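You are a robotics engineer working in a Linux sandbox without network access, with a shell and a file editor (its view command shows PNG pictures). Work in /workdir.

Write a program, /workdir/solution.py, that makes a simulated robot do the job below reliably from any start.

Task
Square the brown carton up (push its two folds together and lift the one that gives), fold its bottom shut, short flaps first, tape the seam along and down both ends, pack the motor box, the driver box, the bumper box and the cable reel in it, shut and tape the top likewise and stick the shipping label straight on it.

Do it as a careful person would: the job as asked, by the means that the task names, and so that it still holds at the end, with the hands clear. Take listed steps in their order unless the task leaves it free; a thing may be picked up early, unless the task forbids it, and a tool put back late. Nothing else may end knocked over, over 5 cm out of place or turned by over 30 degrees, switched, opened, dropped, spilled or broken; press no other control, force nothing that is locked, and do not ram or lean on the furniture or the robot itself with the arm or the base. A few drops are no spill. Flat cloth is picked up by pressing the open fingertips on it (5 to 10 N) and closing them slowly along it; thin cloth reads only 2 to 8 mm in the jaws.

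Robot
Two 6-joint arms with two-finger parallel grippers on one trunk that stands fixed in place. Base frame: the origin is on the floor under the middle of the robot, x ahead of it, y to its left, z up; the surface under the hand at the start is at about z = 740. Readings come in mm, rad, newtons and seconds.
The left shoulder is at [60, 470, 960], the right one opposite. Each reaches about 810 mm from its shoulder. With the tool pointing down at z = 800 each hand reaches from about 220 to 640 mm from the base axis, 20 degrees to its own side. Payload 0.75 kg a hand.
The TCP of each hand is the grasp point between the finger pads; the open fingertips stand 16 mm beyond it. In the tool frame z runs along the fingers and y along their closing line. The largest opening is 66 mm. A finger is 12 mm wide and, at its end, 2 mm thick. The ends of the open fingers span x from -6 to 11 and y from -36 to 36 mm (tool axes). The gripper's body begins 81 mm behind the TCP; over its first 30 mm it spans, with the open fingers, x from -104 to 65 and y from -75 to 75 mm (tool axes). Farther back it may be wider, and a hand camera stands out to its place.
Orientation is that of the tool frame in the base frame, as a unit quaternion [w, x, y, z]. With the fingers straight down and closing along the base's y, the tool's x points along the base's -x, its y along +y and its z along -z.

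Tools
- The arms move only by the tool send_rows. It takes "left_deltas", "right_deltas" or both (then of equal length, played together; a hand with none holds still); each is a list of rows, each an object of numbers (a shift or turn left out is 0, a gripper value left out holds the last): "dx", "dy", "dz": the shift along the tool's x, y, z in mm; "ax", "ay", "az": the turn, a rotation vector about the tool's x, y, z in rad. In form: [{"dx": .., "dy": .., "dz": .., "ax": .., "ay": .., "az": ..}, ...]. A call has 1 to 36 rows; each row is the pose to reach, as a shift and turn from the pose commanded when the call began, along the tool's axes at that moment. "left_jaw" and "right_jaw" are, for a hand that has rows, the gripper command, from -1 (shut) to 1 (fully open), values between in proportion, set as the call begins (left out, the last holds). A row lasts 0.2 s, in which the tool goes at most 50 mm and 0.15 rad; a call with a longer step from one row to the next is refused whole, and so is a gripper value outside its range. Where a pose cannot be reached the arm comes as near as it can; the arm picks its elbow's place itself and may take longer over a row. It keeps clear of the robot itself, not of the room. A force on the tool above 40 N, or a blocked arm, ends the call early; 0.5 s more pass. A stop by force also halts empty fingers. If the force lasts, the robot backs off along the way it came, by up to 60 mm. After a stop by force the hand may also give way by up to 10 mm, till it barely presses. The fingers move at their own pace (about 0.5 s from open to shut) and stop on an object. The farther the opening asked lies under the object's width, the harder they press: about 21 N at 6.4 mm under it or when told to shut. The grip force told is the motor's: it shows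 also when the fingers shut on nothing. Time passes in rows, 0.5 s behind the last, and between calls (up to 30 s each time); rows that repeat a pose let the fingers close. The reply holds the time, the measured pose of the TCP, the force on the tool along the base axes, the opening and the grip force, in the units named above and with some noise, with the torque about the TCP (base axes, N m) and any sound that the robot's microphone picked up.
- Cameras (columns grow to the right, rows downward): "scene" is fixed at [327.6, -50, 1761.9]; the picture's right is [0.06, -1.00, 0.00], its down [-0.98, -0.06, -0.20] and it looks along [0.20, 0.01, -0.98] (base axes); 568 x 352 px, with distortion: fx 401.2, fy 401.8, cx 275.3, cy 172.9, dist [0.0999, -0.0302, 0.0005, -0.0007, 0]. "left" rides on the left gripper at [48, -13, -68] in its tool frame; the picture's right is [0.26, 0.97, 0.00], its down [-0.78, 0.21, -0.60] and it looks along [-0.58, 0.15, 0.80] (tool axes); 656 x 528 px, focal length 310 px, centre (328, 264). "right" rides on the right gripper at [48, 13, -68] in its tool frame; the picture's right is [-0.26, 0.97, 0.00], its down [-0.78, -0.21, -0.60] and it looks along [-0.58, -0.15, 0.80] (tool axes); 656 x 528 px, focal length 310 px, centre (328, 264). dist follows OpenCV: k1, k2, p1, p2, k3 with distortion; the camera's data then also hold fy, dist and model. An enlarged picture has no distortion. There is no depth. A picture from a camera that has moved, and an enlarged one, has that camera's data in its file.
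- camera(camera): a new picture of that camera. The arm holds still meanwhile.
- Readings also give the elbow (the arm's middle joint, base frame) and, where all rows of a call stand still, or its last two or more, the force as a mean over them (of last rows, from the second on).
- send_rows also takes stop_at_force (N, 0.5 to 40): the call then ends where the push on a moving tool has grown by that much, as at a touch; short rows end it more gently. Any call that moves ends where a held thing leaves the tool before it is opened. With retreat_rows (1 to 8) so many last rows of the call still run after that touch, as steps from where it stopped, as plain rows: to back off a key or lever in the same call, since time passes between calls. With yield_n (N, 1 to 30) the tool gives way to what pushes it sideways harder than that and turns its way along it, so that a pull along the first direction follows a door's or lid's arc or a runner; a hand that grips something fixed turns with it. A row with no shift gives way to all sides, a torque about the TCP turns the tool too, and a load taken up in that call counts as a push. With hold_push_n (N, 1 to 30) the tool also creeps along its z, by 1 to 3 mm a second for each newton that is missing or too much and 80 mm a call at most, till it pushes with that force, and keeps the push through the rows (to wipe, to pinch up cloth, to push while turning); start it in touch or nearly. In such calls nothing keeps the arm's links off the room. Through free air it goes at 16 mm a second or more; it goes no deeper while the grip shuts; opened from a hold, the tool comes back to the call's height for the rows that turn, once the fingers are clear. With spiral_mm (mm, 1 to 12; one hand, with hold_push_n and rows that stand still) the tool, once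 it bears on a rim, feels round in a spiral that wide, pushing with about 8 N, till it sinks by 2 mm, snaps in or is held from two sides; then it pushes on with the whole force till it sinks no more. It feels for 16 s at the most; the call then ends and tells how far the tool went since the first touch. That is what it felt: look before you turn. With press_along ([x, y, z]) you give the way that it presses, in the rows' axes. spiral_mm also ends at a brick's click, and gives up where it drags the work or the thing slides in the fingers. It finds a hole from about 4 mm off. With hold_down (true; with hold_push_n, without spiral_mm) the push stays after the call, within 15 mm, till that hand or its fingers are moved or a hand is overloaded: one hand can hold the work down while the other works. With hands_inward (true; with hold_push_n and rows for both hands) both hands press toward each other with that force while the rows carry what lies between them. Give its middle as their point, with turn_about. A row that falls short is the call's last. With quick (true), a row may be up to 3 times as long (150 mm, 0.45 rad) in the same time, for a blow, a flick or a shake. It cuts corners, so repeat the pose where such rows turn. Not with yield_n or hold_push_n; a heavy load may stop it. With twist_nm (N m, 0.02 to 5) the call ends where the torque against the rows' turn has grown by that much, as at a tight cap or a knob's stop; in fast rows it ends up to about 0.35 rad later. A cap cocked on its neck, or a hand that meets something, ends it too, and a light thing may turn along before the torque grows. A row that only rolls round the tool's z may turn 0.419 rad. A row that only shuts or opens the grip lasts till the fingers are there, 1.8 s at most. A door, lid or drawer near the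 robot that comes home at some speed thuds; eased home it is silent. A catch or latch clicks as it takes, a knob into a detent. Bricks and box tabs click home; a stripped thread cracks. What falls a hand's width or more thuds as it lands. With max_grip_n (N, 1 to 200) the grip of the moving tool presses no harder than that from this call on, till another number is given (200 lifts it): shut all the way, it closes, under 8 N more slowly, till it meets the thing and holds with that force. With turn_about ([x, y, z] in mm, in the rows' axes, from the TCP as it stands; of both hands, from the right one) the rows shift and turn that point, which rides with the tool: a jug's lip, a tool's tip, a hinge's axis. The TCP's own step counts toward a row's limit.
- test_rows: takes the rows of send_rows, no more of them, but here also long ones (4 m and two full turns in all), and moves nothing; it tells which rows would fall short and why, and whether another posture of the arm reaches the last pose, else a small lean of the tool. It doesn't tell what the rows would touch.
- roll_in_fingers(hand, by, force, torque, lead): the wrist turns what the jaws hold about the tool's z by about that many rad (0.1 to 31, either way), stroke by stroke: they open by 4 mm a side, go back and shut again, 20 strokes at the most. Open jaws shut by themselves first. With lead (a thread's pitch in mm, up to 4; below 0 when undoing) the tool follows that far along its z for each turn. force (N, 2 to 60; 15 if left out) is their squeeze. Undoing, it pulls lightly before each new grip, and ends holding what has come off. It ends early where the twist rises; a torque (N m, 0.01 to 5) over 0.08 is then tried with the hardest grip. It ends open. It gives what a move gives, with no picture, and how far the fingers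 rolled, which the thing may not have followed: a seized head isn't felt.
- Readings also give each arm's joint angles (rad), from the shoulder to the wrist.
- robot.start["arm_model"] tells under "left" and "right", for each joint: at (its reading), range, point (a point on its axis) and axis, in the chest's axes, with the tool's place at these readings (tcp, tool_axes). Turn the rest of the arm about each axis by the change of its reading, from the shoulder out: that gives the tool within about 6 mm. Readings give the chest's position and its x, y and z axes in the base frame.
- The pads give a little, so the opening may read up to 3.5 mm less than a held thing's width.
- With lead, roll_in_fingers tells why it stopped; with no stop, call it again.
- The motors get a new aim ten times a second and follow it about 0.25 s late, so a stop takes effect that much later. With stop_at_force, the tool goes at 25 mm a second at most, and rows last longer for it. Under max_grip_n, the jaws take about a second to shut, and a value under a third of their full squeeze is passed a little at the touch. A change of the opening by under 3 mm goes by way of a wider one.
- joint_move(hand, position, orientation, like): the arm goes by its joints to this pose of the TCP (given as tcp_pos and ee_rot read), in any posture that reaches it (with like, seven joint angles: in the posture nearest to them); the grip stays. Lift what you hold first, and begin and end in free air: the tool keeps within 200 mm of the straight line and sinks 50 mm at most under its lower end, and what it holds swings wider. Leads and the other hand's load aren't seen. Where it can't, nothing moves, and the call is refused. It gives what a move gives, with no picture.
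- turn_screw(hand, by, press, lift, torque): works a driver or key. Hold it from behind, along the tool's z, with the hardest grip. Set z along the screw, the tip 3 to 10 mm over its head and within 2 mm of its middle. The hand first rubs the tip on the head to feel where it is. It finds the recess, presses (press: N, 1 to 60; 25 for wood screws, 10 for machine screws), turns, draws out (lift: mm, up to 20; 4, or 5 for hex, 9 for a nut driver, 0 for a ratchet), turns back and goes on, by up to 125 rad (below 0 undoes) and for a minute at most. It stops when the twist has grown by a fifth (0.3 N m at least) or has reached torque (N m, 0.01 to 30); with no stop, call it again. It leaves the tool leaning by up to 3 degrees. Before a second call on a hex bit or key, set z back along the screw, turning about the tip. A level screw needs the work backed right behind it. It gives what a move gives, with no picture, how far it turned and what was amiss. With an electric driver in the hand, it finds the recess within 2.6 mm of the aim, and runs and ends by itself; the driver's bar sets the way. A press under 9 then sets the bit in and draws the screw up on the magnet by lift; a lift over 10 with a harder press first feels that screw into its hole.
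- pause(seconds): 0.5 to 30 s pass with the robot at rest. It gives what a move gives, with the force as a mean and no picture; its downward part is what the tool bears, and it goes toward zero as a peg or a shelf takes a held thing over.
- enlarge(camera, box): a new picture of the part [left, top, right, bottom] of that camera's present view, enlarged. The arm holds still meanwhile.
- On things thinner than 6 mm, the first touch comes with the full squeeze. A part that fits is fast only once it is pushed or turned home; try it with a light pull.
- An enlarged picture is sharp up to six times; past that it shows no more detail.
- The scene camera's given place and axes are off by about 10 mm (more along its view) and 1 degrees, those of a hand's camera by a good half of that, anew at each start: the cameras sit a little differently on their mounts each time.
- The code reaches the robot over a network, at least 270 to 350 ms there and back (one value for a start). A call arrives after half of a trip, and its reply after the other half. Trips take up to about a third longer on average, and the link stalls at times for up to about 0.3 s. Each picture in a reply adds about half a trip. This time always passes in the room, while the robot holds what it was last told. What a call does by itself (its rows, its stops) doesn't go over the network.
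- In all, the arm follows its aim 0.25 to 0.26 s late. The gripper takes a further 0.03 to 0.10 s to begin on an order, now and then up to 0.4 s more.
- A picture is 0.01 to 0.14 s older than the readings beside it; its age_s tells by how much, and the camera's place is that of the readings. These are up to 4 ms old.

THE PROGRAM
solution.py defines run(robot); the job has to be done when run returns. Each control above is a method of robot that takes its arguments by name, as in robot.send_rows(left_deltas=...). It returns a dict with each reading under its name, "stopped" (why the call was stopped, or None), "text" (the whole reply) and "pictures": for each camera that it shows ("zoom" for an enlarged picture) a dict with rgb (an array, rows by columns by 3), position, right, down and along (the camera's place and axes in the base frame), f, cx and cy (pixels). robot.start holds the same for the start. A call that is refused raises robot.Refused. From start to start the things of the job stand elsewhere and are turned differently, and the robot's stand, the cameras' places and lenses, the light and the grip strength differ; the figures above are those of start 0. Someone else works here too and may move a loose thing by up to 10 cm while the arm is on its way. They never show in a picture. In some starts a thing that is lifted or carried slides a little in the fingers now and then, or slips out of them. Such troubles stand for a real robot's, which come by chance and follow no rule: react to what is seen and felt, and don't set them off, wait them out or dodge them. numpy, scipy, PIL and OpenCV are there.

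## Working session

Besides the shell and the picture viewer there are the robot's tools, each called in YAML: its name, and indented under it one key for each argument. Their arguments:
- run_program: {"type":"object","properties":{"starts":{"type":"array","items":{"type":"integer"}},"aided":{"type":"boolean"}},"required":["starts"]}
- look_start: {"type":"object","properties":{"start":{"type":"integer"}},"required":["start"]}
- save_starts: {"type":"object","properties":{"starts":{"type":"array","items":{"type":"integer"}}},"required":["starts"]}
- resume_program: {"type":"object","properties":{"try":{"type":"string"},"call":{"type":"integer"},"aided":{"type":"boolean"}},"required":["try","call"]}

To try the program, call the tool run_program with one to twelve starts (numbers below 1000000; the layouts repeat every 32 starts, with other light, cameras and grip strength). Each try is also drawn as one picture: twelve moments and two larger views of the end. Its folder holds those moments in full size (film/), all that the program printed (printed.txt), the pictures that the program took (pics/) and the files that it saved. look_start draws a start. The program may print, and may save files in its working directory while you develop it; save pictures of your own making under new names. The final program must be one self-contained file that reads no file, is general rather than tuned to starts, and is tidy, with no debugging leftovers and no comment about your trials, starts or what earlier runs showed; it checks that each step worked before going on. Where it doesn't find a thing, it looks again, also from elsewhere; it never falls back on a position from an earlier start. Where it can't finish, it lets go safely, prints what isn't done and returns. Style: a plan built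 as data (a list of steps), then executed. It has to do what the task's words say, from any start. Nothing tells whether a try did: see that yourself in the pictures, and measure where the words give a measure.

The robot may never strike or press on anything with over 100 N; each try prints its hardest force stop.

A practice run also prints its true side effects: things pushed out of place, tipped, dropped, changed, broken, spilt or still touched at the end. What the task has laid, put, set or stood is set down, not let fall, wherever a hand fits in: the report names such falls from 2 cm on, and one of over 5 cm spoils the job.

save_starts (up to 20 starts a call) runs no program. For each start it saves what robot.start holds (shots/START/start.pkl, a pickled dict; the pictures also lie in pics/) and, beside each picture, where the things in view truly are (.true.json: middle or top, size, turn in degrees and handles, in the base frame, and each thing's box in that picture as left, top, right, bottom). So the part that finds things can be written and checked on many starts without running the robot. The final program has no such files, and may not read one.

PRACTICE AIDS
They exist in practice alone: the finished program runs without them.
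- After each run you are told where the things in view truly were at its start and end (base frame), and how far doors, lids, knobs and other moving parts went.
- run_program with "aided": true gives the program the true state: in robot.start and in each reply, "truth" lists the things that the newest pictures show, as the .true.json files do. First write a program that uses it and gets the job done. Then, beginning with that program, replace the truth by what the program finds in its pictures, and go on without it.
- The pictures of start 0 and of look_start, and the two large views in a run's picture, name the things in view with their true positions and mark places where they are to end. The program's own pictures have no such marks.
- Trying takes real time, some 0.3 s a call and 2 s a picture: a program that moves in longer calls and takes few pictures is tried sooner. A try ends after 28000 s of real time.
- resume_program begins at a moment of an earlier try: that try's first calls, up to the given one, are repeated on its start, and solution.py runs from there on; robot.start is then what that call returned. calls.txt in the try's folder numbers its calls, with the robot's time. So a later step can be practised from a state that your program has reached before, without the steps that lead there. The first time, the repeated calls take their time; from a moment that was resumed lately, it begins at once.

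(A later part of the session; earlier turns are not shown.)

View /workdir/v/a.png

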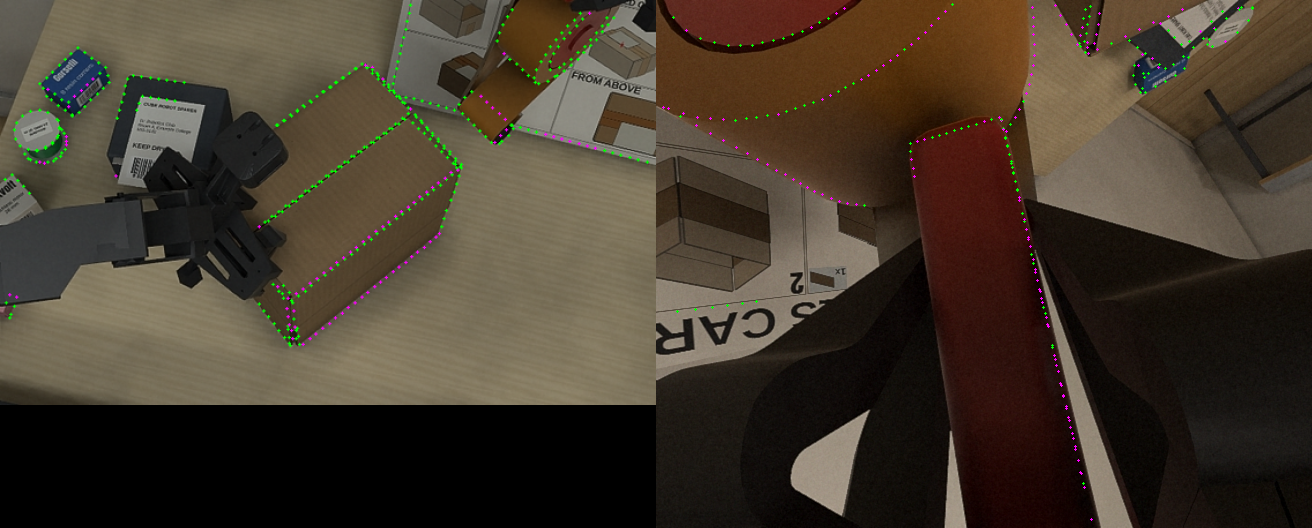

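```bash
cd /workdir && wc -l src/* && cat src/h_steps.py
```

```text
  116 src/a_core.py
  158 src/b_shapes.py
  163 src/c_arm.py
  255 src/d_sight.py
  146 src/e_rig.py
  203 src/f_bench.py
  220 src/g_poses.py
  663 src/h_steps.py
   70 src/i_plan.py
 1994 total

# ---------------------------------------------------------------- steps: getting ready

OUTLOOKS = [dict(left=((320, 100, 1060), 90), right=((310, -400, 950), 60)),  # the hands' cameras: places and spins
            dict(left=((440, 150, 980), 30), right=((300, -270, 1020), 45)),
            dict(left=((300, 30, 1090), -60), right=((440, -420, 1020), -30)),
            dict(left=((520, 180, 980), -120), right=((400, -390, 1020), -135)),
            dict(left=((310, 200, 990), -75), right=((320, -80, 960), -15))]


def take_stock(bench, whole):
    """Find roughly where everything is."""
    motor, reel = bench.goods['motor box'], bench.goods['cable reel']
    bench.things, bench.leaflet.form = [], vec(120)
    for thing in (bench.carton, bench.leaflet, bench.feeder, bench.gun, *bench.goods.values()):
        spot(whole, thing, 700, thing.yaws, bench.solids(), bench.table)
        if thing is bench.leaflet:
            thing.form = vec(270)
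            refine(thing, [whole])
        if thing is reel:  # only their edges tell these two white things apart
            both = bench.rig.close_up(np.array([motor.middle, reel.middle]), 80)
            bench.recognise(motor, both, 15, motor.yaws, [(motor.place, motor.form), (raised(reel.place, 2), motor.form)])
            spot(whole, reel, 700, reel.yaws, bench.solids(), bench.table)
        bench.things.append(thing)


def survey(bench):
    """Find everything, and from many views of it the errors of the arms and the cameras."""
    def look(**aims):
        bench.go(**{hand: bench.arms[hand].looking(*aim) for hand, aim in aims.items()}, rest=1)
        return [rig.view(hand) for hand in HANDS]

    rig, feeder, gun, views = bench.rig, bench.feeder, bench.gun, []
    bench.park()
    whole = rig.view('scene')
    bare = bench.find_table(whole)
    take_stock(bench, whole)
    for outlook in OUTLOOKS:
        views += look(**{hand: (eye, (440, -190, TABLE), spin) for hand, (eye, spin) in outlook.items()})
    for hand in HANDS:
        rig.table_tones[hand] = brighter_half(np.vstack([view.tones_at(bare) for view in views if view.camera == hand]))
    bench.park()
    views = [bench.close_up(bench.carton), *map(rig.develop, views)]
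    refine(bench.carton, views[:1], others=bench.solids(bench.carton))
    calibrate(rig, [(view, bench.carton) for view in views], ((70, True), (35, True), (12, True), (5, False), (3, False)))
    refine(bench.leaflet, [rig.develop(whole)])
    bench.things, others = bench.things[:2], bench.things[2:]
    for thing in others:
        bench.find(thing)
        bench.things.append(thing)
        views.append(bench.last_view)
    views += look(left=(feeder.middle + (-200, 60, 180), feeder.middle - 60 * X), right=(gun.middle + (-90, -20, 230), gun.middle))
    gun.place = pose(gun.middle)  # its handle may have been out of the scene camera's sight
    spot(views[-1], gun, 60, gun.yaws)
    refine(gun, views[-1:])
    sightings = [(view, thing) for view in map(rig.develop, views) for thing in bench.things
                 if len(outline(view, thing.solids(), [])[0]) > 10]
    support = calibrate(rig, sightings, ((8, False), (5, False), (3, False)))
    expect(np.median(support) > 0.7, 'the pictures do not agree with one another')
    bench.park()
    bench.find_table(whole)
    bench.spots = {work: best_spot(bench, *WORK[work]) for work in WORK}


def roll_over(bench, thing):
    """Grip a fallen thing from above and roll it by most of a quarter turn. It settles a little farther on."""
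    rig, hold = bench.rig, apply(thing.place, (-112, -26, 0)) if thing is bench.gun else thing.middle
    angle, rise = -60 * np.sign(thing.place[2, 1]), TABLE + 45 - hold[2]
    there = [pose(hold + t * rise * Z, thing.under[:3, :3] @ rot(X, t * angle)) for t in np.linspace(0, 1, 9)]
    back = [pose(-14 * np.sign(angle) * thing.under[:3, 1] + 5 * Z) @ place for place in there[-4::-1]]
    ways = [[place @ pose(3 * Z, attitude(0, tilt, spin)) for place in there + back]
            for tilt in (-15, 0, 15, 30) for spin in (0, 180)]
    hand, way = max(itertools.product(HANDS, ways), key=lambda option: bench.ease(*option, OPEN, bench.solids(thing)))
    bench.go(**{hand: backed(way[0], 80), hand + '_jaw': 1})
    rig.move(**{hand: way[0]}, speed=60)
    rig.jaws(**{hand: 0}, rest=3)
    thing.astray = True
    rig.move(**{hand: way[:len(there)]}, speed=50, turn=20)
    rig.jaws(**{hand: OPEN})
    rig.move(**{hand: [*way[len(there):], backed(way[-1], 80)]}, speed=60)
    bench.park(hand)


def find_flat(bench, thing):
    """Find a thing, and turn it the right way up if it has fallen on another side."""
    for _ in range(4):
        bench.find(thing)
        if thing.place[2, 2] > 0.5:
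            return
        expect(thing.place[2, 2] > -0.5, f'the {thing.name} lies upside down')
        roll_over(bench, thing)
    raise Trouble(f'the {thing.name} lies on the wrong side')


def turns(good):
    """The turns about the vertical after which one of the goods looks the same to the fingers."""
    step = 20 if good.shape is reel_shape else 90 if good.form[0] < OPEN - 10 else 180
    return [flat_pose(0, 0, 0, turn) for turn in range(0, 360, step)]


def best_grip(bench, hand, good, tilts, depth, solids):
    """The grip on one of the goods that leaves the hand most room among these solids, and that room."""
    options = [(turn @ good_grip(good, tilt, depth), 15 - abs(tilt) / 10) for turn in turns(good) for tilt in tilts]
    rooms = [min(enough, bench.ease(hand, [raised(good.place @ grip, up) for up in (0, 12, 35, 60)], OPEN, solids))
             for grip, enough in options]
    return options[np.argmax(rooms)][0], min(max(rooms), 3 + clearance(cloud(good.solids(), 8), [bench.under_label()]))


def packing_grip(bench, good):
    """The same for the grip that it is packed with, once the carton stands by."""
    carton = block((-117, 117), (-82, 82), (0, 174), bench.spots['pack'])
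    return best_grip(bench, 'left', good, [PACKING_TILT], PACKING_DEPTH, [carton, *bench.solids(good, bench.carton)])


def pick(bench, hand, good, grip):
    rig, arm = bench.rig, bench.arms[hand]
    bench.go(**{hand: raised(good.place @ grip, 60), hand + '_jaw': 1}, rest=1)
    bench.confirm(good, hand)
    rig.move(**{hand: [raised(good.place @ grip, 35), good.place @ grip]}, speed=60)
    rig.jaws(**{hand: 0}, rest=3)
    expect(good.form[1] - 8 < rig.width(hand) < 58, f'the fingers have missed the {good.name}')
    arm.hold(good, grip, 0.8)
    bench.homes[good.name] = good.place
    rig.move(**{hand: raised(arm.goal, 30)}, speed=80)


def put(bench, hand, places):
    """Lower what the hand holds through these places, let go of it and rise again."""
    rig, arm = bench.rig, bench.arms[hand]
    good, way = arm.thing, [place @ arm.grip for place in places]
    rig.move(**{hand: way}, speed=70, turn=20, rest=1)
    expect(not rig.lost(hand), f'the {good.name} has slipped out of the fingers')
    good.place = places[-1]
    arm.hold(None)
    rig.jaws(**{hand: rig.width(hand) + 14})
    rig.move(**{hand: way[-2::-1]}, speed=110)


def set_down(bench, hand, place):
    bench.go(**{hand: raised(place @ bench.arms[hand].grip, 50)}, rest=1)
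    bench.check_hold(hand)
    put(bench, hand, [raised(place, 50), place])


def handy(bench, good, kept_free, room):
    return clearance(kept_free, good.solids()) > 12 + room and packing_grip(bench, good)[1] > room


def draw_near(bench, good):
    """Draw one of the goods toward the robot under a fingertip, which reaches farther than a grip."""
    def merit(hand, way):
        swept = np.vstack([cloud(good.solids()) + point - way[0] for point in way[1:]])
        room = min(bench.ease(hand, [pressing(bench.arms[hand], point) for point in way], 0, others), clearance(swept, others))
        return min(room + 8, 20 - norm(way[-1] - bench.arms[hand].shoulder) / 100, bench.footing(swept))

    rig, others, top = bench.rig, bench.solids(good), good.middle + good.form[2] / 2 * Z
    ways = [np.linspace(top, top + 90 * lean(azimuth, 90), 4) for azimuth in range(120, 241, 15)]
    hand, way = max(itertools.product(HANDS, ways), key=lambda option: merit(*option))
    if merit(hand, way) < 0:
        return False
    poses, press = [pressing(bench.arms[hand], point) for point in way], {hand: -3.5 * Z}
    bench.go(**{hand: raised(poses[0], 40), hand + '_jaw': -1}, rest=1)
    rig.move(**{hand: raised(poses[0], 8)}, speed=60)
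    rig.move(**{hand: raised(poses[0], 3)}, speed=8, push=press)
    rig.move(**{hand: [raised(target, 3) for target in poses]}, speed=40, push=press, rest=1)
    rig.move(**{hand: raised(poses[-1], 40)}, speed=60)
    good.place = pose(way[-1] - way[0]) @ good.place
    return True


def set_aside(bench, good, kept_free):
    """Move one of the goods toward the left arm: to a handy place, or else at least nearer."""
    others, shoulder, trial = bench.solids(good), bench.arms['left'].shoulder, copy(good)
    for hand in HANDS:
        grip, room = best_grip(bench, hand, good, (0, 15, -15, 28, -28, 40, -40, 48), min(good.form[2] - 8, 22), others)
        if room > 3:
            break
    else:
        return draw_near(bench, good)
    points = [point for point in grid((300, -100), (700, 480), 20, good.middle[2]).reshape(-1, 3)
              if bench.footing(point) > 50 and clearance(point[None], others) > 60
              and (hand == 'left' or norm(point - shoulder) < norm(good.middle - shoulder) - 30)]
    for point in sorted(points, key=lambda point: norm(point - shoulder)):
        for turn in (0, 180, 45, -45, 135, -135, 90, -90):
            place = trial.place = flat_pose(*point, heading(point - shoulder) + turn)
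            if (bench.ease(hand, [raised(place @ grip, up) for up in (0, 12, 35, 50)], OPEN, others) > 5
                    and (hand == 'right' or handy(bench, trial, kept_free, 10))):
                pick(bench, hand, good, grip)
                set_down(bench, hand, place)
                return True
    return False


def clear_the_way(bench):
    """Move those of the goods aside that lie where the carton or the hands are going to be."""
    halfway = best_halfway(bench)
    needs = [needs_to_drag(bench, halfway)] + [WORK[work][0](bench, spot) for work, spot in bench.spots.items()]
    kept_free = np.vstack([points for need in needs for points in (need.points, hand_points(bench, need))])
    kept_free = kept_free[kept_free[:, 2] < TABLE + 70]
    for _ in range(3 * len(bench.goods)):
        in_the_way = [good for good in bench.goods.values() if not handy(bench, good, kept_free, 3)]
        for good in sorted(in_the_way, key=lambda good: norm(good.middle - bench.arms['left'].shoulder)):
            find_flat(bench, good)
            if set_aside(bench, good, kept_free):
                bench.park()
                bench.find(good)
                break
        else:
            break
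    expect(all(clearance(kept_free, good.solids()) > 0 for good in bench.goods.values()), 'goods are left in the way')


# ---------------------------------------------------------------- steps: the carton

def best_halfway(bench):
    middle = between(flat_frame(bench.carton) @ pose(-75 * Y), bench.spots['square'] @ pose(-75 * Y), 0.5) @ pose(75 * Y)
    return best_spot(bench, needs_to_drag, (*middle[:2, 3], heading(middle[:, 0])))


def both(pairs):
    """From a list of poses for both hands to a list for each."""
    return {hand: [pair[hand] for pair in pairs] for hand in HANDS}


def find_lying(bench, angles):
    """Find the carton on its side, and how far its walls stand."""
    flat = flat_frame(bench.carton)
    bench.find(bench.carton, [(flat @ lying(walls), vec(walls, *[0] * 8)) for walls in angles])
    return flat_frame(bench.carton), bench.carton.form[0]


def drag_flat(bench):
    """Draw the flat carton, under a fingertip of either hand, to where both can work on it."""
    rig, carton, spot = bench.rig, bench.carton, bench.spots['square']
    flat, _ = find_lying(bench, [2])
    for _ in range(3):
        halfway, press = best_halfway(bench), dict(left=-4 * Z, right=-4 * Z)
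        way = [between(a, b, t) for a, b in ((flat, halfway), (halfway, spot)) for t in np.linspace(0.2, 1, 5)]
        bench.approach(**dragging(bench.arms, flat, 30), left_jaw=-1, right_jaw=-1)
        rig.move(**dragging(bench.arms, flat, 4), speed=60)
        rig.move(**dragging(bench.arms, flat, 0), speed=8, push=press)
        rig.move(**both([dragging(bench.arms, place, 0) for place in way]), speed=50, push=press, rest=1)
        rig.move(**dragging(bench.arms, spot, 40), speed=60)
        carton.place = spot @ lying(2)
        flat, _ = find_lying(bench, [2])
        if near(flat, spot, 18, 5):
            return
    raise Trouble('the flat carton does not come along')


def square_up(bench):
    """One hand holds the lower layer while the other pushes the free fold toward it, lifts it and creases the walls."""
    def height(hand, target):
        return rig.where(hand)[2, 3] - (flat @ target)[2, 3]

    rig = bench.rig
    flat, walls = find_lying(bench, (2, 30, 55, 80))
    if walls < 15 and not near(flat, bench.spots['square'], 25, 7):
        drag_flat(bench)
        flat = flat_frame(bench.carton)
    down = [flat @ lifting(-124 - 150 * cos(angle), 10 + 150 * sin(angle)) for angle in np.linspace(walls, 0, 4)]
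    bench.approach(left=flat @ pinning(-137, 40), right=raised(down[0], 25), left_jaw=-1, right_jaw=1)
    rig.move(left=flat @ pinning(-137, 10), right=down, speed=70)
    rig.move(left=flat @ pinning(-137, 0), right=flat @ lifting(-274, 2), speed=20, push=dict(left=-4 * Z, right=-2 * Z))
    pin, lift = raised(flat, height('left', pinning(0, 0))), raised(flat, height('right', lifting(0, 0)))
    rig.move(left=[pin @ pinning(x, 5) for x in (-137, -130)], right=[lift @ lifting(y, 4) for y in (-274, -270)], speed=20)
    rig.move(left=pin @ pinning(-116, 5.2 - max(0, rig.lag('left')[2])), speed=20)
    rig.move(left=pin @ pinning(-116, 4), speed=4, push=dict(left=-6 * Z))
    expect(2 < height('left', pinning(0, 0)) - (pin - flat)[2, 3] < 6.3, 'the fingers have missed the lower flap')
    inward = flat[:3, 1]
    rig.move(left=pin @ pinning(-116, 4), right=lift @ swinging(2), speed=20, push=dict(left=-14 * Z, right=3 * inward))
    rig.move(right=[lift @ swinging(angle) for angle in range(6, 91, 7)], speed=60, push=dict(right=3 * inward))
    rig.move(right=[lift @ swinging(angle) for angle in (99, 108, 116)], speed=60, push=dict(right=2 * inward - 3 * Z))
    rig.move(left=[pin @ pinning(-122, 9), pin @ pinning(-145, 40)], speed=40)
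    rig.move(right=[lift @ swinging(angle) for angle in (123, 130, 137)], speed=50, push=dict(right=-4 * Z))
    rig.call('pause', seconds=10)
    rig.move(right=[lift @ swinging(angle) for angle in range(130, 94, -7)] + [raised(lift @ swinging(80), 30)], speed=70)
< truncated lines 289-375 >
...     arrived(spot, end, -90, 90, 180)
    elif not stands(bench, end, work):
        slide(bench, spot, end)
        arrived(spot, end)
    expect(stands(bench, end, work), 'the carton does not stand on its spot')


def flaps(end, long):
    """Where the angles of the two long or short flaps at one end are in the carton's form."""
    return [3 + 2 * end + long, 5 + 2 * end + long]


def find_folded(bench, which, *likely):
    """Find the carton, with some of its flaps at one of the likely sets of angles."""
    forms = np.tile(bench.carton.form, (len(likely), 1))
    forms[:, which] = likely
    bench.find(bench.carton, [(bench.carton.place, form) for form in forms])


def fold_short_flap(bench, end, side):
    """Fold it in, then crease it against its wall so that it stays down."""
    rig, carton = bench.rig, bench.carton
    if end > 0:
        shift(bench, 'shut', end)
    else:
        stand_up(bench)
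    top = top_frame(carton.place)
    bench.approach(left=bench.arms['left'].rest, right=top @ roofing(side, 0, 40), right_jaw=1)
    rig.move(right=top @ roofing(side, 0, 6), speed=60)
    rig.move(right=top @ roofing(side, 3), speed=10, push=dict(right=-7 * Z))
    rig.move(right=[top @ roofing(side, angle) for angle in range(15, 91, 15)], speed=50, push=dict(right=-6 * Z))
    rig.move(right=top @ creasing(side, 52, -24), speed=45, push=dict(right=-4 * Z))
    expect(rig.lag('right')[2] < 12, 'the fingers have missed the wall')
    rig.move(right=top @ creasing(side, 24, -33), right_jaw=jaw(24), speed=40, rest=6, push=dict(right=-3 * Z))
    rig.call('pause', seconds=9)
    rig.move(right=top @ creasing(side, 45, -25), right_jaw=jaw(50), speed=40)
    rig.move(right=top @ creasing(side, 50, 60), speed=70)
    bench.park('right')
    flap = flaps(end, False)[int(side * carton.place[:3, 0] @ top[:3, 0] < 0)]
    find_folded(bench, flap, 90, 45, 0)
    expect(carton.form[flap] > 72, 'the short flap does not stay down')


def fold_long_flaps(bench, end):
    """Both hands fold theirs at once, so that the carton is not pushed away. They spring back to about 51 degrees."""
    def folded(expected):
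        find_folded(bench, flaps(end, True), (expected, expected), *itertools.product((51, 20), repeat=2))
        return min(carton.form[flaps(end, True)]) > 42

    rig, carton = bench.rig, bench.carton
    done = folded(max(carton.form[flaps(end, True)]))
    shift(bench, 'shut', end)
    if done:
        return
    top = top_frame(carton.place)
    bench.approach(**folding(top, 0, 25, 20), left_jaw=-1, right_jaw=-1)
    rig.move(**folding(top, 0, 10), speed=60)
    for first, last, force in ((0, 25, 7), (25, 48, 10), (48, 70, 10), (70, 90, 8)):
        push = {hand: force * top[:3, :3] @ (0, -arm.side * cos(last - 8), -sin(last - 8)) for hand, arm in bench.arms.items()}
        rig.move(**both([folding(top, angle) for angle in np.linspace(first, last, 4)]), speed=45, push=push)
    rig.call('pause', seconds=5)
    misses = [rig.lag(hand)[2] for hand in HANDS]
    rig.move(**both([folding(top, 70), folding(top, 50), folding(top, 50, 20, 40)]), speed=60)
    bench.park()
    expect(max(misses) < 18 and folded(51), 'the long flaps do not stay folded')


# ---------------------------------------------------------------- steps: taping

def way_to_gun(bench, place):
    """Poses before, on and over the gun's handle. The hand is twisted and steepened only as far as room asks."""
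    twists = [flat_pose(-76, -26, 0, turn) @ pose((76, 26, 0)) for turn in (0, 4, -4, 8, -8, 12, -12, 16, -16)]
    grips = [place @ twist @ gun_grip(droop) for twist in twists for droop in (0, -10, -20, 12)]
    return max(([backed(grip, 80), grip, raised(grip, 120)] for grip in grips),
               key=lambda way: min(2, bench.ease('right', [*way, between(*way[:2], 0.5)], OPEN, bench.solids(bench.gun))))


def drooping(place, down):
    """The hand's way up from the handle of the lying gun, while that stays on its nose and turns in the fingers."""
    handle, tilt = down[:3, 3] - apply(place, (117, 0, -29)), np.degrees(np.arccos(-down[2, 2]))
    return [pose(rot(place[:3, 1], droop) @ handle - handle) @ down for droop in np.linspace(0, 53 - tilt, 6)]


def take_gun(bench):
    """Its handle is raised in a light grip till the end rests against the hand; then it is gripped hard and lifted."""
    rig, gun, arm = bench.rig, bench.gun, bench.arms['right']
    find_flat(bench, gun)
    bench.go(right=way_to_gun(bench, gun.place)[0], right_jaw=1, rest=1)
    bench.confirm(gun, 'right')
    way = drooping(gun.place, way_to_gun(bench, gun.place)[1])
    rig.move(right=way[0], speed=60)
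    rig.jaws(right=0, rest=6, max_grip_n=10)
    expect(17 < rig.width('right') < 27, 'the fingers have missed the handle')
    arm.hold(gun, gun_grip(27), 1.5)
    bench.homes.setdefault(gun.name, gun.place)
    rig.move(right=way, speed=45)
    rig.jaws(right=0, rest=3, max_grip_n=200)
    arm.hold(gun, arm.grip, 3)
    rig.move(right=raised(way[-1], 30), speed=45)
    check_gun(bench)


def check_gun(bench):
    expect(bench.check_hold('right') > 0.55 and near(bench.arms['right'].grip, gun_grip(27), 20, 7), 'the tape gun sits askew')


# The roller's way (x, z, pitch), the push on it (x, z), the speed, and where the left hand holds meanwhile.
STROKES = [([(142, 0, 22), (136, -50, 34)], (0, 0), 60, SEAM_HOLD),
           ([(126, -50, 34)] * 4, (-6, 0), 15, SEAM_HOLD),
           ([(126, -7, 34)], (-6, 0), 20, SEAM_HOLD),
           ([(124, 24, 20), (90, 22, 7)], (0, 0), 30, SEAM_HOLD),
           ([(90, 14, 7)], (-1, -8), 20, SEAM_HOLD),
           ([(20, 14, -5)], (-1, -8), 40, SEAM_HOLD),
           ([(-40, 14, -14)], (1, -7), 40, FLAP_HOLD),
           ([(-100, 14, -25)], (1, -7), 40, FLAP_HOLD),
           ([(-108, 22, -35), (-134, 16, -48), (-134, -9, -62)], (0, 0), 30, FLAP_HOLD),
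           ([(-126, -9, -62)] * 4, (7, 0), 15, FLAP_HOLD),
           ([(-126, -24, -62)], (7, 0), 15, FLAP_HOLD),
           ([(-126, -44, -62)], (7, 0), 15, FLAP_HOLD),
           ([(-134, -48, -62)], (0, 0), 30, FLAP_HOLD),
           ([(-160, -48, -30), (-175, 0, -20), (-175, 50, -15)], (0, 0), 80, FLAP_HOLD)]


def rolling(bench, top, x, z, pitch, y):
    """The hand with the roller at this point. The more the gun leans, reach allowing, the less a wall pries it in the fingers."""
    options = [top @ taping(x, z, angle, y) @ bench.arms['right'].grip for angle in (pitch, *range(pitch - 2, 4, -2))]
    return max(options, key=lambda option: min(1, bench.ease('right', [option], 22, bench.solids(bench.carton))))


def lay_tape(bench, end, aside):
    """Roll tape up the far wall, along the seam and down the near wall, while the left hand holds the flaps shut."""
    rig, carton, arm = bench.rig, bench.carton, bench.arms['right']
    top, hold = top_frame(carton.place), SEAM_HOLD
    bench.approach(left=raised(top @ hold, 70), right=top @ taping(140, 45, 6, -70) @ arm.grip, left_jaw=1)
    rig.move(left=raised(top @ hold, 36), speed=45)
    rig.move(left=raised(top @ hold, 16), speed=25, push=dict(left=-9 * Z))
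    rig.move(left=top @ hold, left_jaw=jaw(44), speed=20, push=dict(left=-15 * Z))
    carton.form[flaps(end, True) + flaps(end, False)] = 90
    carton.place = bench.glimpse()
    expect(rig.lag('left')[2] < 9, 'the flaps do not shut')
    check_gun(bench)
    top, arm.contact, trim = top_frame(carton.place), apply(inv(arm.grip), ROLLER), aside
    for way, (along, down), speed, next_hold in STROKES:
        if next_hold is not hold:
            rig.move(left=[raised(top @ hold, 25), raised(top @ next_hold, 25)], left_jaw=jaw(20), speed=80)
            rig.move(left=top @ next_hold, speed=30, push=dict(left=-12 * Z))
            hold = next_hold
        rig.move(right=[rolling(bench, top, *place, trim) for place in way], left=top @ hold, speed=speed,
                 push=dict(right=top[:3, :3] @ (along, 0, down), left=top[:3, :3] @ (-along / 2, 0, -14)))
        expect(norm(rig.lag('right')) < 28 and (rig.lag('right')[2] > -12 or not down), 'the roller has left its way')
        trim = np.clip(trim + 0.6 * (aside - apply(inv(top) @ rig.where('right'), arm.contact)[1]), aside - 8, aside + 8)
    arm.contact = np.zeros(3)
    bench.passes[end] += 1
    rig.move(left=raised(top @ pose(40 * Y) @ hold, 50), speed=60)
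    bench.go(left=bench.arms['left'].rest, right=raised(way_to_gun(bench, bench.homes[bench.gun.name])[1], 150))


def put_gun_back(bench):
    """Set its nose down first, then lower the handle till it lies flat."""
    rig, gun, arm = bench.rig, bench.gun, bench.arms['right']
    home = bench.homes[gun.name]
    back, down, _ = way_to_gun(bench, home)
    way = drooping(home, down)[::-1]
    bench.go(right=raised(way[0], 55))
    rig.move(right=raised(way[0], 20), speed=60)
    arm.hold(gun, arm.grip, 1.5)
    rig.move(right=way, speed=40, push=dict(right=-3 * Z))
    arm.hold(None)
    rig.move(right=down, right_jaw=1, rest=3)
    rig.move(right=back, speed=90)
    gun.place = home


def tape_contrast(bench, view, line):
    """How much warmer in colour than the card beside it a line along the seam looks; 0 on the wall that is turned away."""
    carton, facing = copy(bench.carton), bench.arms[view.camera].side * line[:, 0] < 110
    refine(carton, [view], rounds=((30, False), *NEAR_BY))
    lines = np.array([apply(top_frame(carton.place), line + y * Y) for y in (-11, 11, -38, 38)])
    warmth = sample(view.tones, view.pixels(lines)) @ (1, -1, 0)
    return facing * (warmth[:2].mean(0) - np.median(warmth[2:, facing]))


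def taped(bench, end):
    """Either hand looks from its end: the tape must show along the seam and well down both walls."""
    def viewpoint(hand):
        arm = bench.arms[hand]
        options = [arm.looking(*apply(top, [(-arm.side * x, y, 130), (-arm.side * 100, 0, -5)]), spin)
                   for x in (235, 210) for y in (0, -50, 50, -100) for spin in range(-180, 180, 30)]
        return max(options, key=lambda option: min(25, bench.ease(hand, [option], OPEN, bench.solids())))

    find_folded(bench, flaps(end, True), (90, 90), (51, 51))
    top, depth = top_frame(bench.carton.place), 50 if bench.passes[end] < 3 else 32
    bench.go(left=viewpoint('left'), right=viewpoint('right'), left_jaw=1, right_jaw=1, rest=1)
    half = np.vstack([np.linspace((0, 0, 2), (104, 0, 2), 30), np.linspace((114, 0, -8), (114, 0, -depth), 30)])
    line = np.vstack([half, half * (-1, 1, 1)])
    contrasts = [tape_contrast(bench, bench.rig.view(hand), line) for hand in HANDS]
    return np.max(contrasts, 0).min() > 0.2


def tape(bench, end):
    """Should the seam have to be gone over again, the roller runs a little to one side or the other."""
    if not (bench.passes[end] and taped(bench, end)):
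        fold_long_flaps(bench, end)
        take_gun(bench)
        lay_tape(bench, end, (5, 10, 0)[bench.passes[end] % 3])
        put_gun_back(bench)
        expect(taped(bench, end), 'the tape has gaps')
    bench.carton.form[flaps(end, True) + flaps(end, False)] = 90


def tidy_gun(bench):
    def at_home():
        bench.park('right')
        find_flat(bench, bench.gun)
        return near(bench.gun.place, bench.homes[bench.gun.name], 30, 18)

    if not at_home():
        take_gun(bench)
        put_gun_back(bench)
        expect(at_home(), 'the tape gun is not back in its place')


# ---------------------------------------------------------------- steps: packing

PACKING_TILT, PACKING_DEPTH = 25, 12


def packed(bench, good):
    return np.all(np.abs(apply(inv(bench.carton.place), good.middle)) < (105, 70, 45))


def pack(bench, name, y):
    """Set one of the goods into the carton, at y across it and on top of what is there."""
    good = bench.goods[name]
    shift(bench, 'pack', 1)
    bench.find(good)
    if not packed(bench, good):
        find_flat(bench, good)
        grip, room = packing_grip(bench, good)
        if room < 3 and set_aside(bench, good, cloud(bench.carton.solids())) or room < 0:
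            raise Trouble(f'the {name} lay where the left hand could not take it')
        top, turn = top_frame(bench.carton.place), good_grip(good, PACKING_TILT, PACKING_DEPTH) @ inv(grip)
        floor = max(other.form[2] * (norm((other.middle - apply(top, y * Y))[:2]) < 48) for other in bench.goods.values())
        places = [top @ slot(y, floor + good.form[2] / 2, up) @ turn
                  for up in (185 - floor, 140 - floor, 95 - floor, 1 if floor else 12)]
        bench.park('right')
        pick(bench, 'left', good, grip)
        bench.approach(left=places[0] @ grip)
        bench.check_hold('left')
        put(bench, 'left', places)
        bench.park('left')
        bench.find(good)
        expect(packed(bench, good), f'the {name} is not in the carton')
    bench.things.remove(good)


# ---------------------------------------------------------------- steps: the label

def take_label(bench):
    """Pinch the end that stands over the feeder's edge, peel it up and bring it over the carton."""
    rig, feeder, arm = bench.rig, bench.feeder, bench.arms['left']
    bench.park()
    bench.find(feeder)
    bench.go(left=feeder.place @ pose(-32 * X) @ LABEL_GRIP, left_jaw=jaw(23), rest=1)
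    rig.move(left=feeder.place @ LABEL_GRIP, speed=40)
    rig.jaws(left=0, rest=3)
    rig.move(left=[feeder.place @ pose((x, 0, z)) @ LABEL_GRIP for x, z in ((0, 15), (0, 40), (-40, 80))], speed=40)
    arm.hold(bench.label, pose(-42 * X, rot(Y, -41)) @ pose(42 * X) @ LABEL_GRIP)
    bench.go(left=raised(laying(label_spot(bench.carton), 42), 25))
    view = bench.close_up(feeder)
    if sample(view.coloured('dark'), view.pixels(apply(feeder.place, grid((-15, -30), (50, 31), 5, 0)))).mean() < 0.6:
        arm.hold(None)
    expect(arm.thing, 'the label has stayed on the feeder')


def stick_label(bench):
    """Its hanging end lands first. The right hand holds it down while the left one slides out from under it."""
    rig = bench.rig
    bench.find(bench.carton)
    spot = label_spot(bench.carton)
    arc = [laying(spot, angle) for angle in (42, 34, 26, 18, 10, 3)]
    bench.approach(left=raised(arc[0], 25), right=raised(dabbing(spot, [90])[0], 40), right_jaw=jaw(52))
    rig.move(left=arc, speed=25)
    rig.move(right=dabbing(spot, (48, 22, -4))[:-1], speed=70)
    bench.arms['left'].hold(None)
    rig.jaws(left=6)
    rig.move(left=[spot @ pose((x, 0, z), rot(Y, z / 2)) @ LABEL_GRIP for x, z in ((-45, 6), (-65, 40))], speed=30)
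    rig.move(right=dabbing(spot, (-4, -26, -48))[4:], speed=70)
    rig.jaws(right=18)
    rig.move(right=dabbing(spot, (-48, -24, 0, 24, 48)), speed=70)
    rig.move(right=raised(bench.arms['right'].goal, 40))


def look_over(bench):
    bench.park()
    bench.find(bench.carton)
    spot = label_spot(bench.carton)
    bench.find(bench.label, [(spot, bench.label.form)])
    expect(near(bench.label.place, spot, 40, 8), 'the label is not straight on the carton')
```

```bash
cd /workdir && cat src/g_poses.py
```

```text
# ---------------------------------------------------------------- where the hands go on the carton

def flat_frame(carton):
    """On the table under the long wall that the carton lies on; its folds are at y = 110 and y = -260."""
    return carton.place @ inv(lying(carton.form[0]))


def top_frame(place):
    """Between the upper hinges of the long walls of a carton in this place; x runs away from the left arm."""
    return flat_pose(*place[:2, 3], place[2, 3] + 48, wrap(heading(place[:, 0]) + 60, 180) - 60)


def standing(spot, end):
    """The place of a carton that stands on a spot with its top (1) or its bottom (-1) up."""
    return spot @ pose((0, 0, 50 if end > 0 else 124), np.diag([1, end, end]))


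def pressing(arm, point):
    """Shut fingers on a point, leaning as far as the arm's reach asks. Only the very ends of the fingers have grip."""
    way = (point - arm.shoulder)[:2]
    return tip(point, attitude(heading(way), np.interp(norm(way), (480, 680), (0, 41)), heading(way)))


def dragging(arms, flat, height):
    return dict(left=pressing(arms['left'], apply(flat, (-60, 70, 11 + height))),
                right=pressing(arms['right'], apply(flat, (0, -190, 12 + height))))


def pinning(x, z):
    """Shut fingers over the lower long flap, which stands out from under the upper layer by 4 mm."""
    return tip((x, 55, z), attitude(0, 45, -90), (4, -1, TIP))


def lifting(y, z):
    """The lower one of the open fingers, as a ramp for the free fold."""
    return tip((-25, y, z), attitude(90, 25), (0, -OPEN / 2, TIP))


def swinging(walls):
    """The lifting finger with the walls at this angle: under the fold at first, later behind the wall."""
    if walls < 65:
        return lifting(-107 - 150 * cos(walls), max(3, 150 * sin(walls) - 6))
    below = np.interp(walls, (85, 115), (14, 29))
    radius = 150 - (below - 4 - 4 * cos(walls)) / sin(walls)
    return lifting(-110 - radius * cos(walls) - 4 * sin(walls), 8 + 150 * sin(walls) - below)


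def pinching(place):
    """On the bottom flap that is uppermost in the lying carton. At first it is bent up a little, for the wrist's sake."""
    bend = np.interp(-place[2, 2], (0, 0.2), (10, 0))
    return place @ pose((0, 77, -102), rot(X, bend)) @ tip(8 * Z, frame((sin(22), 0, cos(22)), y=-Y))


def tipping(start, spot):
    """The carton's places from where it lies or stands, rolling up over its edge, to standing bottom up on a spot."""
    first, yaw = np.degrees(np.arcsin(np.clip(-start[2, 2], -1, 1))), heading(start[:, 0])
    for t in np.linspace(0, 1, 26):
        angle, up = np.interp(t, (0, 0.6), (first, 90)), np.interp(t, (0.2, 0.35, 0.92, 1), (0, 20, 20, 0))
        x, y = between(start, spot, np.interp(t, (0.3 * sin(first), 0.6), (0, 1)))[:2, 3]
        turn = wrap(heading(spot[:, 0]) - yaw) * np.interp(t, (0.3, 0.92), (0, 1))
        yield pose((x, y, TABLE + 79 * cos(angle) + 124 * sin(angle) + up), rot(Z, yaw + turn) @ rot(X, 90 + angle))


def pivoting(axle, out, roll):
    """A corner of either hand's shut fingers on the end walls, where the axle's x passes through them."""
    return dict(left=axle @ tip(-(114 + out) * X, rot(X, 33) @ attitude(0, 52) @ rot(Z, -16), (-2, 0, TIP)),
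                right=axle @ tip((114 + out) * X, rot(X, 40) @ attitude(180, 54) @ rot(Z, -roll), (9, 0, TIP)))


def roofing(end, angle, up=0):
    """The inner one of the open fingers slanting over the edge of a short flap, so that it folds it by pressing down."""
    slant = np.interp(angle, (45, 90), (30, 0))
    face = max(angle, 24 + slant)
    inward, height = 76 * sin(angle) - 22 * sin(face) - 3 * cos(face), 76 * cos(angle) - 22 * cos(face) + 3 * sin(face)
    rotation = rot(X, 16) @ rot(Y, -end * slant) @ attitude(spin=90)
    return tip((end * (112 - inward), 18, height - 4 + up), rotation, (0, end * OPEN / 2, TIP))


def creasing(end, width, z):
    """The fingers astride an end wall and its folded flap."""
    return tip((end * (114 - width / 2), 18, z - 4), rot(X, 16) @ attitude(spin=90))


def folding(top, angle, out=0, up=0):
    """Either hand's shut fingers behind its long flap."""
    y, z = 77 + out - 60 * sin(angle) + 7 * cos(angle), up + 60 * cos(angle) + 4 * sin(angle)
    return dict(left=top @ tip((-40, y, z), attitude(-10, 38)), right=top @ tip((-40, -y, z), attitude(125, 50, 125)))


SEAM_HOLD = tip((-75, 0, 4), attitude(0, 38))
FLAP_HOLD = tip((-30, 56, 2), attitude(-60, 47, -60))


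def gun_grip(droop):
    """The tool's pose in the gun's frame. Once it is lifted, the gun droops in the fingers."""
    return pose((-76 + droop / 16, -26, -2 - max(droop, 0) / 9), attitude(0, 25 + droop, 180))


def taping(x, z, pitch, y=0):
    """The gun's place with its roller at this point; with a pitch of 0 it points straight down."""
    return pose((x, y, z), rot(Y, pitch) @ np.column_stack([-Z, X, -Y])) @ pose(-ROLLER)


LABEL_GRIP = tip((-42, 0, 0), frame(lean(0, 59), y=Z), (3.5, 0, TIP))


def label_spot(carton):
    return top_frame(carton.place) @ pose((0, -28, 2.5))


def laying(spot, angle):
    """The hand with the label, which slopes down from it at about this angle."""
    return spot @ pose((99 - 97 * cos(angle), 0, 97 * sin(angle))) @ LABEL_GRIP


def dabbing(spot, stations):
    """Both open fingertips come down across the label at each of these stations along it."""
    return [spot @ tip((x, 0, z), attitude(180, 35), (-2.5, 0, TIP)) for x in stations for z in (12, 3, -6, -6, 12)]


def good_grip(good, tilt, depth):
    """The tool's pose in the frame of one of the goods, with the fingertips that far below its top."""
    return tip(good.form[2] / 2 * Z, attitude(0, tilt), (3.5, 0, TIP - depth / cos(tilt)))


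def slot(y, z, up=0):
    """A place in the carton between its short flaps, or on the way down to it; x runs toward the nearer long wall."""
    inward, slant = np.interp(up, (90, 140), (0, 20)), np.interp(z + up, (60, 200), (2, 14))
    return pose((0, y - inward * np.sign(y), z + up - 94), rot(Y, -slant) @ rot(Z, 90 * np.sign(y)))


# ---------------------------------------------------------------- where the carton goes on the table

# (hand, pose, width) to reach; points to be free; points to be on the table; further distances to be kept
Needs = namedtuple('Needs', 'poses points feet distances', defaults=[()])
FLAT_POINTS = cloud([block((-124, 124), (-260, 110), (0, 12))])


def listed(*pairs):
    return [(hand, target, 0) for pair in pairs for hand, target in pair.items()]


def needs_to_drag(bench, halfway):
    ends = flat_frame(bench.carton), bench.spots['square']
    ways = [between(halfway, end, t) for end in ends for t in (0.4, 0.8)] + [halfway]
    return Needs(listed(*(dragging(bench.arms, way, 0) for way in (*ends, halfway))),
                 np.vstack([apply(way, FLAT_POINTS) for way in ways]), apply(halfway, [(-60, 70, 0), (0, -190, 0)]))


def needs_to_square(bench, spot):
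    poses = [('left', spot @ pinning(x, z), 0) for x, z in ((-114, 4), (-138, -4))]
    poses += [('right', spot @ target, OPEN) for target in (lifting(-275, 0), swinging(137))]
    poses += [('right', backed(pinching(spot @ lying(90)), back), 33) for back in (0, 50)] + listed(dragging(bench.arms, spot, 0))
    leaning = block((-120, 120), (0, 150), (-4, 0), pose((0, 110, 4), rot(X, 43)))
    return Needs(poses, apply(spot, np.vstack([FLAT_POINTS, cloud([leaning])])),
                 apply(spot, [(-138, 55, 0), (-25, -275, 0), (-60, -110, 0)]))


def needs_to_turn(spot, *axles):
    poses = listed(*(pivoting(spot @ pose((0, y, z)), 15, roll) for y, z, roll in ((0, 84, 55), *axles)))
    solids = [block((-120, 120), (-140, 90), (0, 170), spot)]
    return Needs(poses, cloud(solids), corners(block((-90, 90), (-50, 50), (0, 0), spot)))


def needs_to_shut(bench, spot):
    needs = needs_to_turn(spot, (-24, 87, 72))
    for top in (top_frame(standing(spot, end)) for end in (-1, 1)):
        guns = [top @ taping(*place) for place in ((136, -50, 14), (124, 24, 5), (-134, -48, -62), (-175, -40, -25))]
        needs.poses.extend([('left', top @ hold, 44) for hold in (SEAM_HOLD, FLAP_HOLD)]
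                           + [('right', top @ roofing(end, 0, 20), OPEN) for end in (-1, 1)]
                           + [('right', top @ creasing(end, 60, -33), 60) for end in (-1, 1)]
                           + [('right', gun @ gun_grip(27), 22) for gun in guns]
                           + listed(folding(top, 0, 20), folding(top, 90)))
    needs.poses.append(('right', backed(pinching(standing(spot, -1)), 40), 33))
    at_feeder = bench.arms['left'].swept([bench.feeder.place @ pose(-32 * X) @ LABEL_GRIP], 23)
    return needs._replace(points=np.vstack([needs.points, *(cloud(moved(gun, gun_shape())) for gun in guns)]),
                          distances=[clearance(at_feeder, [block((-114, 114), (-79, 79), (0, 100), spot)])])


def needs_to_pack(bench, spot):
    needs, top = needs_to_turn(spot, (-67, 150, 15), (24, 86, 15)), top_frame(standing(spot, 1))
    needs.poses.extend(('left', top @ slot(y, 30, up) @ pose(20 * Z, attitude(0, 25)), 56)
                       for y in (-35, 40) for up in (30, 175))
    return needs


WORK = dict(square=(needs_to_square, (450, -140, -20)), shut=(needs_to_shut, (420, -140, -42)),
            pack=(needs_to_pack, (390, -20, -60)))  # what each kind of work needs, and where the arms do it best


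def hand_points(bench, needs):
    return np.vstack([bench.arms[hand].swept([target], width) for hand, target, width in needs.poses])


def margins(bench, needs):
    """The room, in mm, that is left for each of these needs among the things that stay where they are."""
    points = np.vstack([needs.points, hand_points(bench, needs)])
    obstacles = [*bench.feeder.solids(), bench.under_label()], bench.leaflet.solids(), bench.gun.solids()
    return vec(*(clearance(points, solids) - 8 for solids in obstacles),
               min(bench.arms[hand].offing([target], width) for hand, target, width in needs.poses),
               bench.footing(needs.feet) - 5, *needs.distances,
               *(bench.arms[hand].margin(target) + 8 for hand, target, _ in needs.poses))


def best_spot(bench, needs, start):
    """Shift and turn a spot on the table for as long as that gives the work more room."""
    @lru_cache(None)
    def strain(x, y, turn):
        room = margins(bench, needs(bench, flat_pose(start[0] + x, start[1] + y, TABLE, start[2] + turn / 3)))
        return np.exp(-room / 8).sum() + norm((x, y, turn)) / 300

    shift = np.zeros(3)
    for step in (24, 12, 6):
        last = None
        while not np.array_equal(shift, last):
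            last = shift
            shift = min(last + step * np.array(list(itertools.product((0, -1, 1), repeat=3))), key=lambda s: strain(*s))
    return flat_pose(start[0] + shift[0], start[1] + shift[1], TABLE, start[2] + shift[2] / 3)
```

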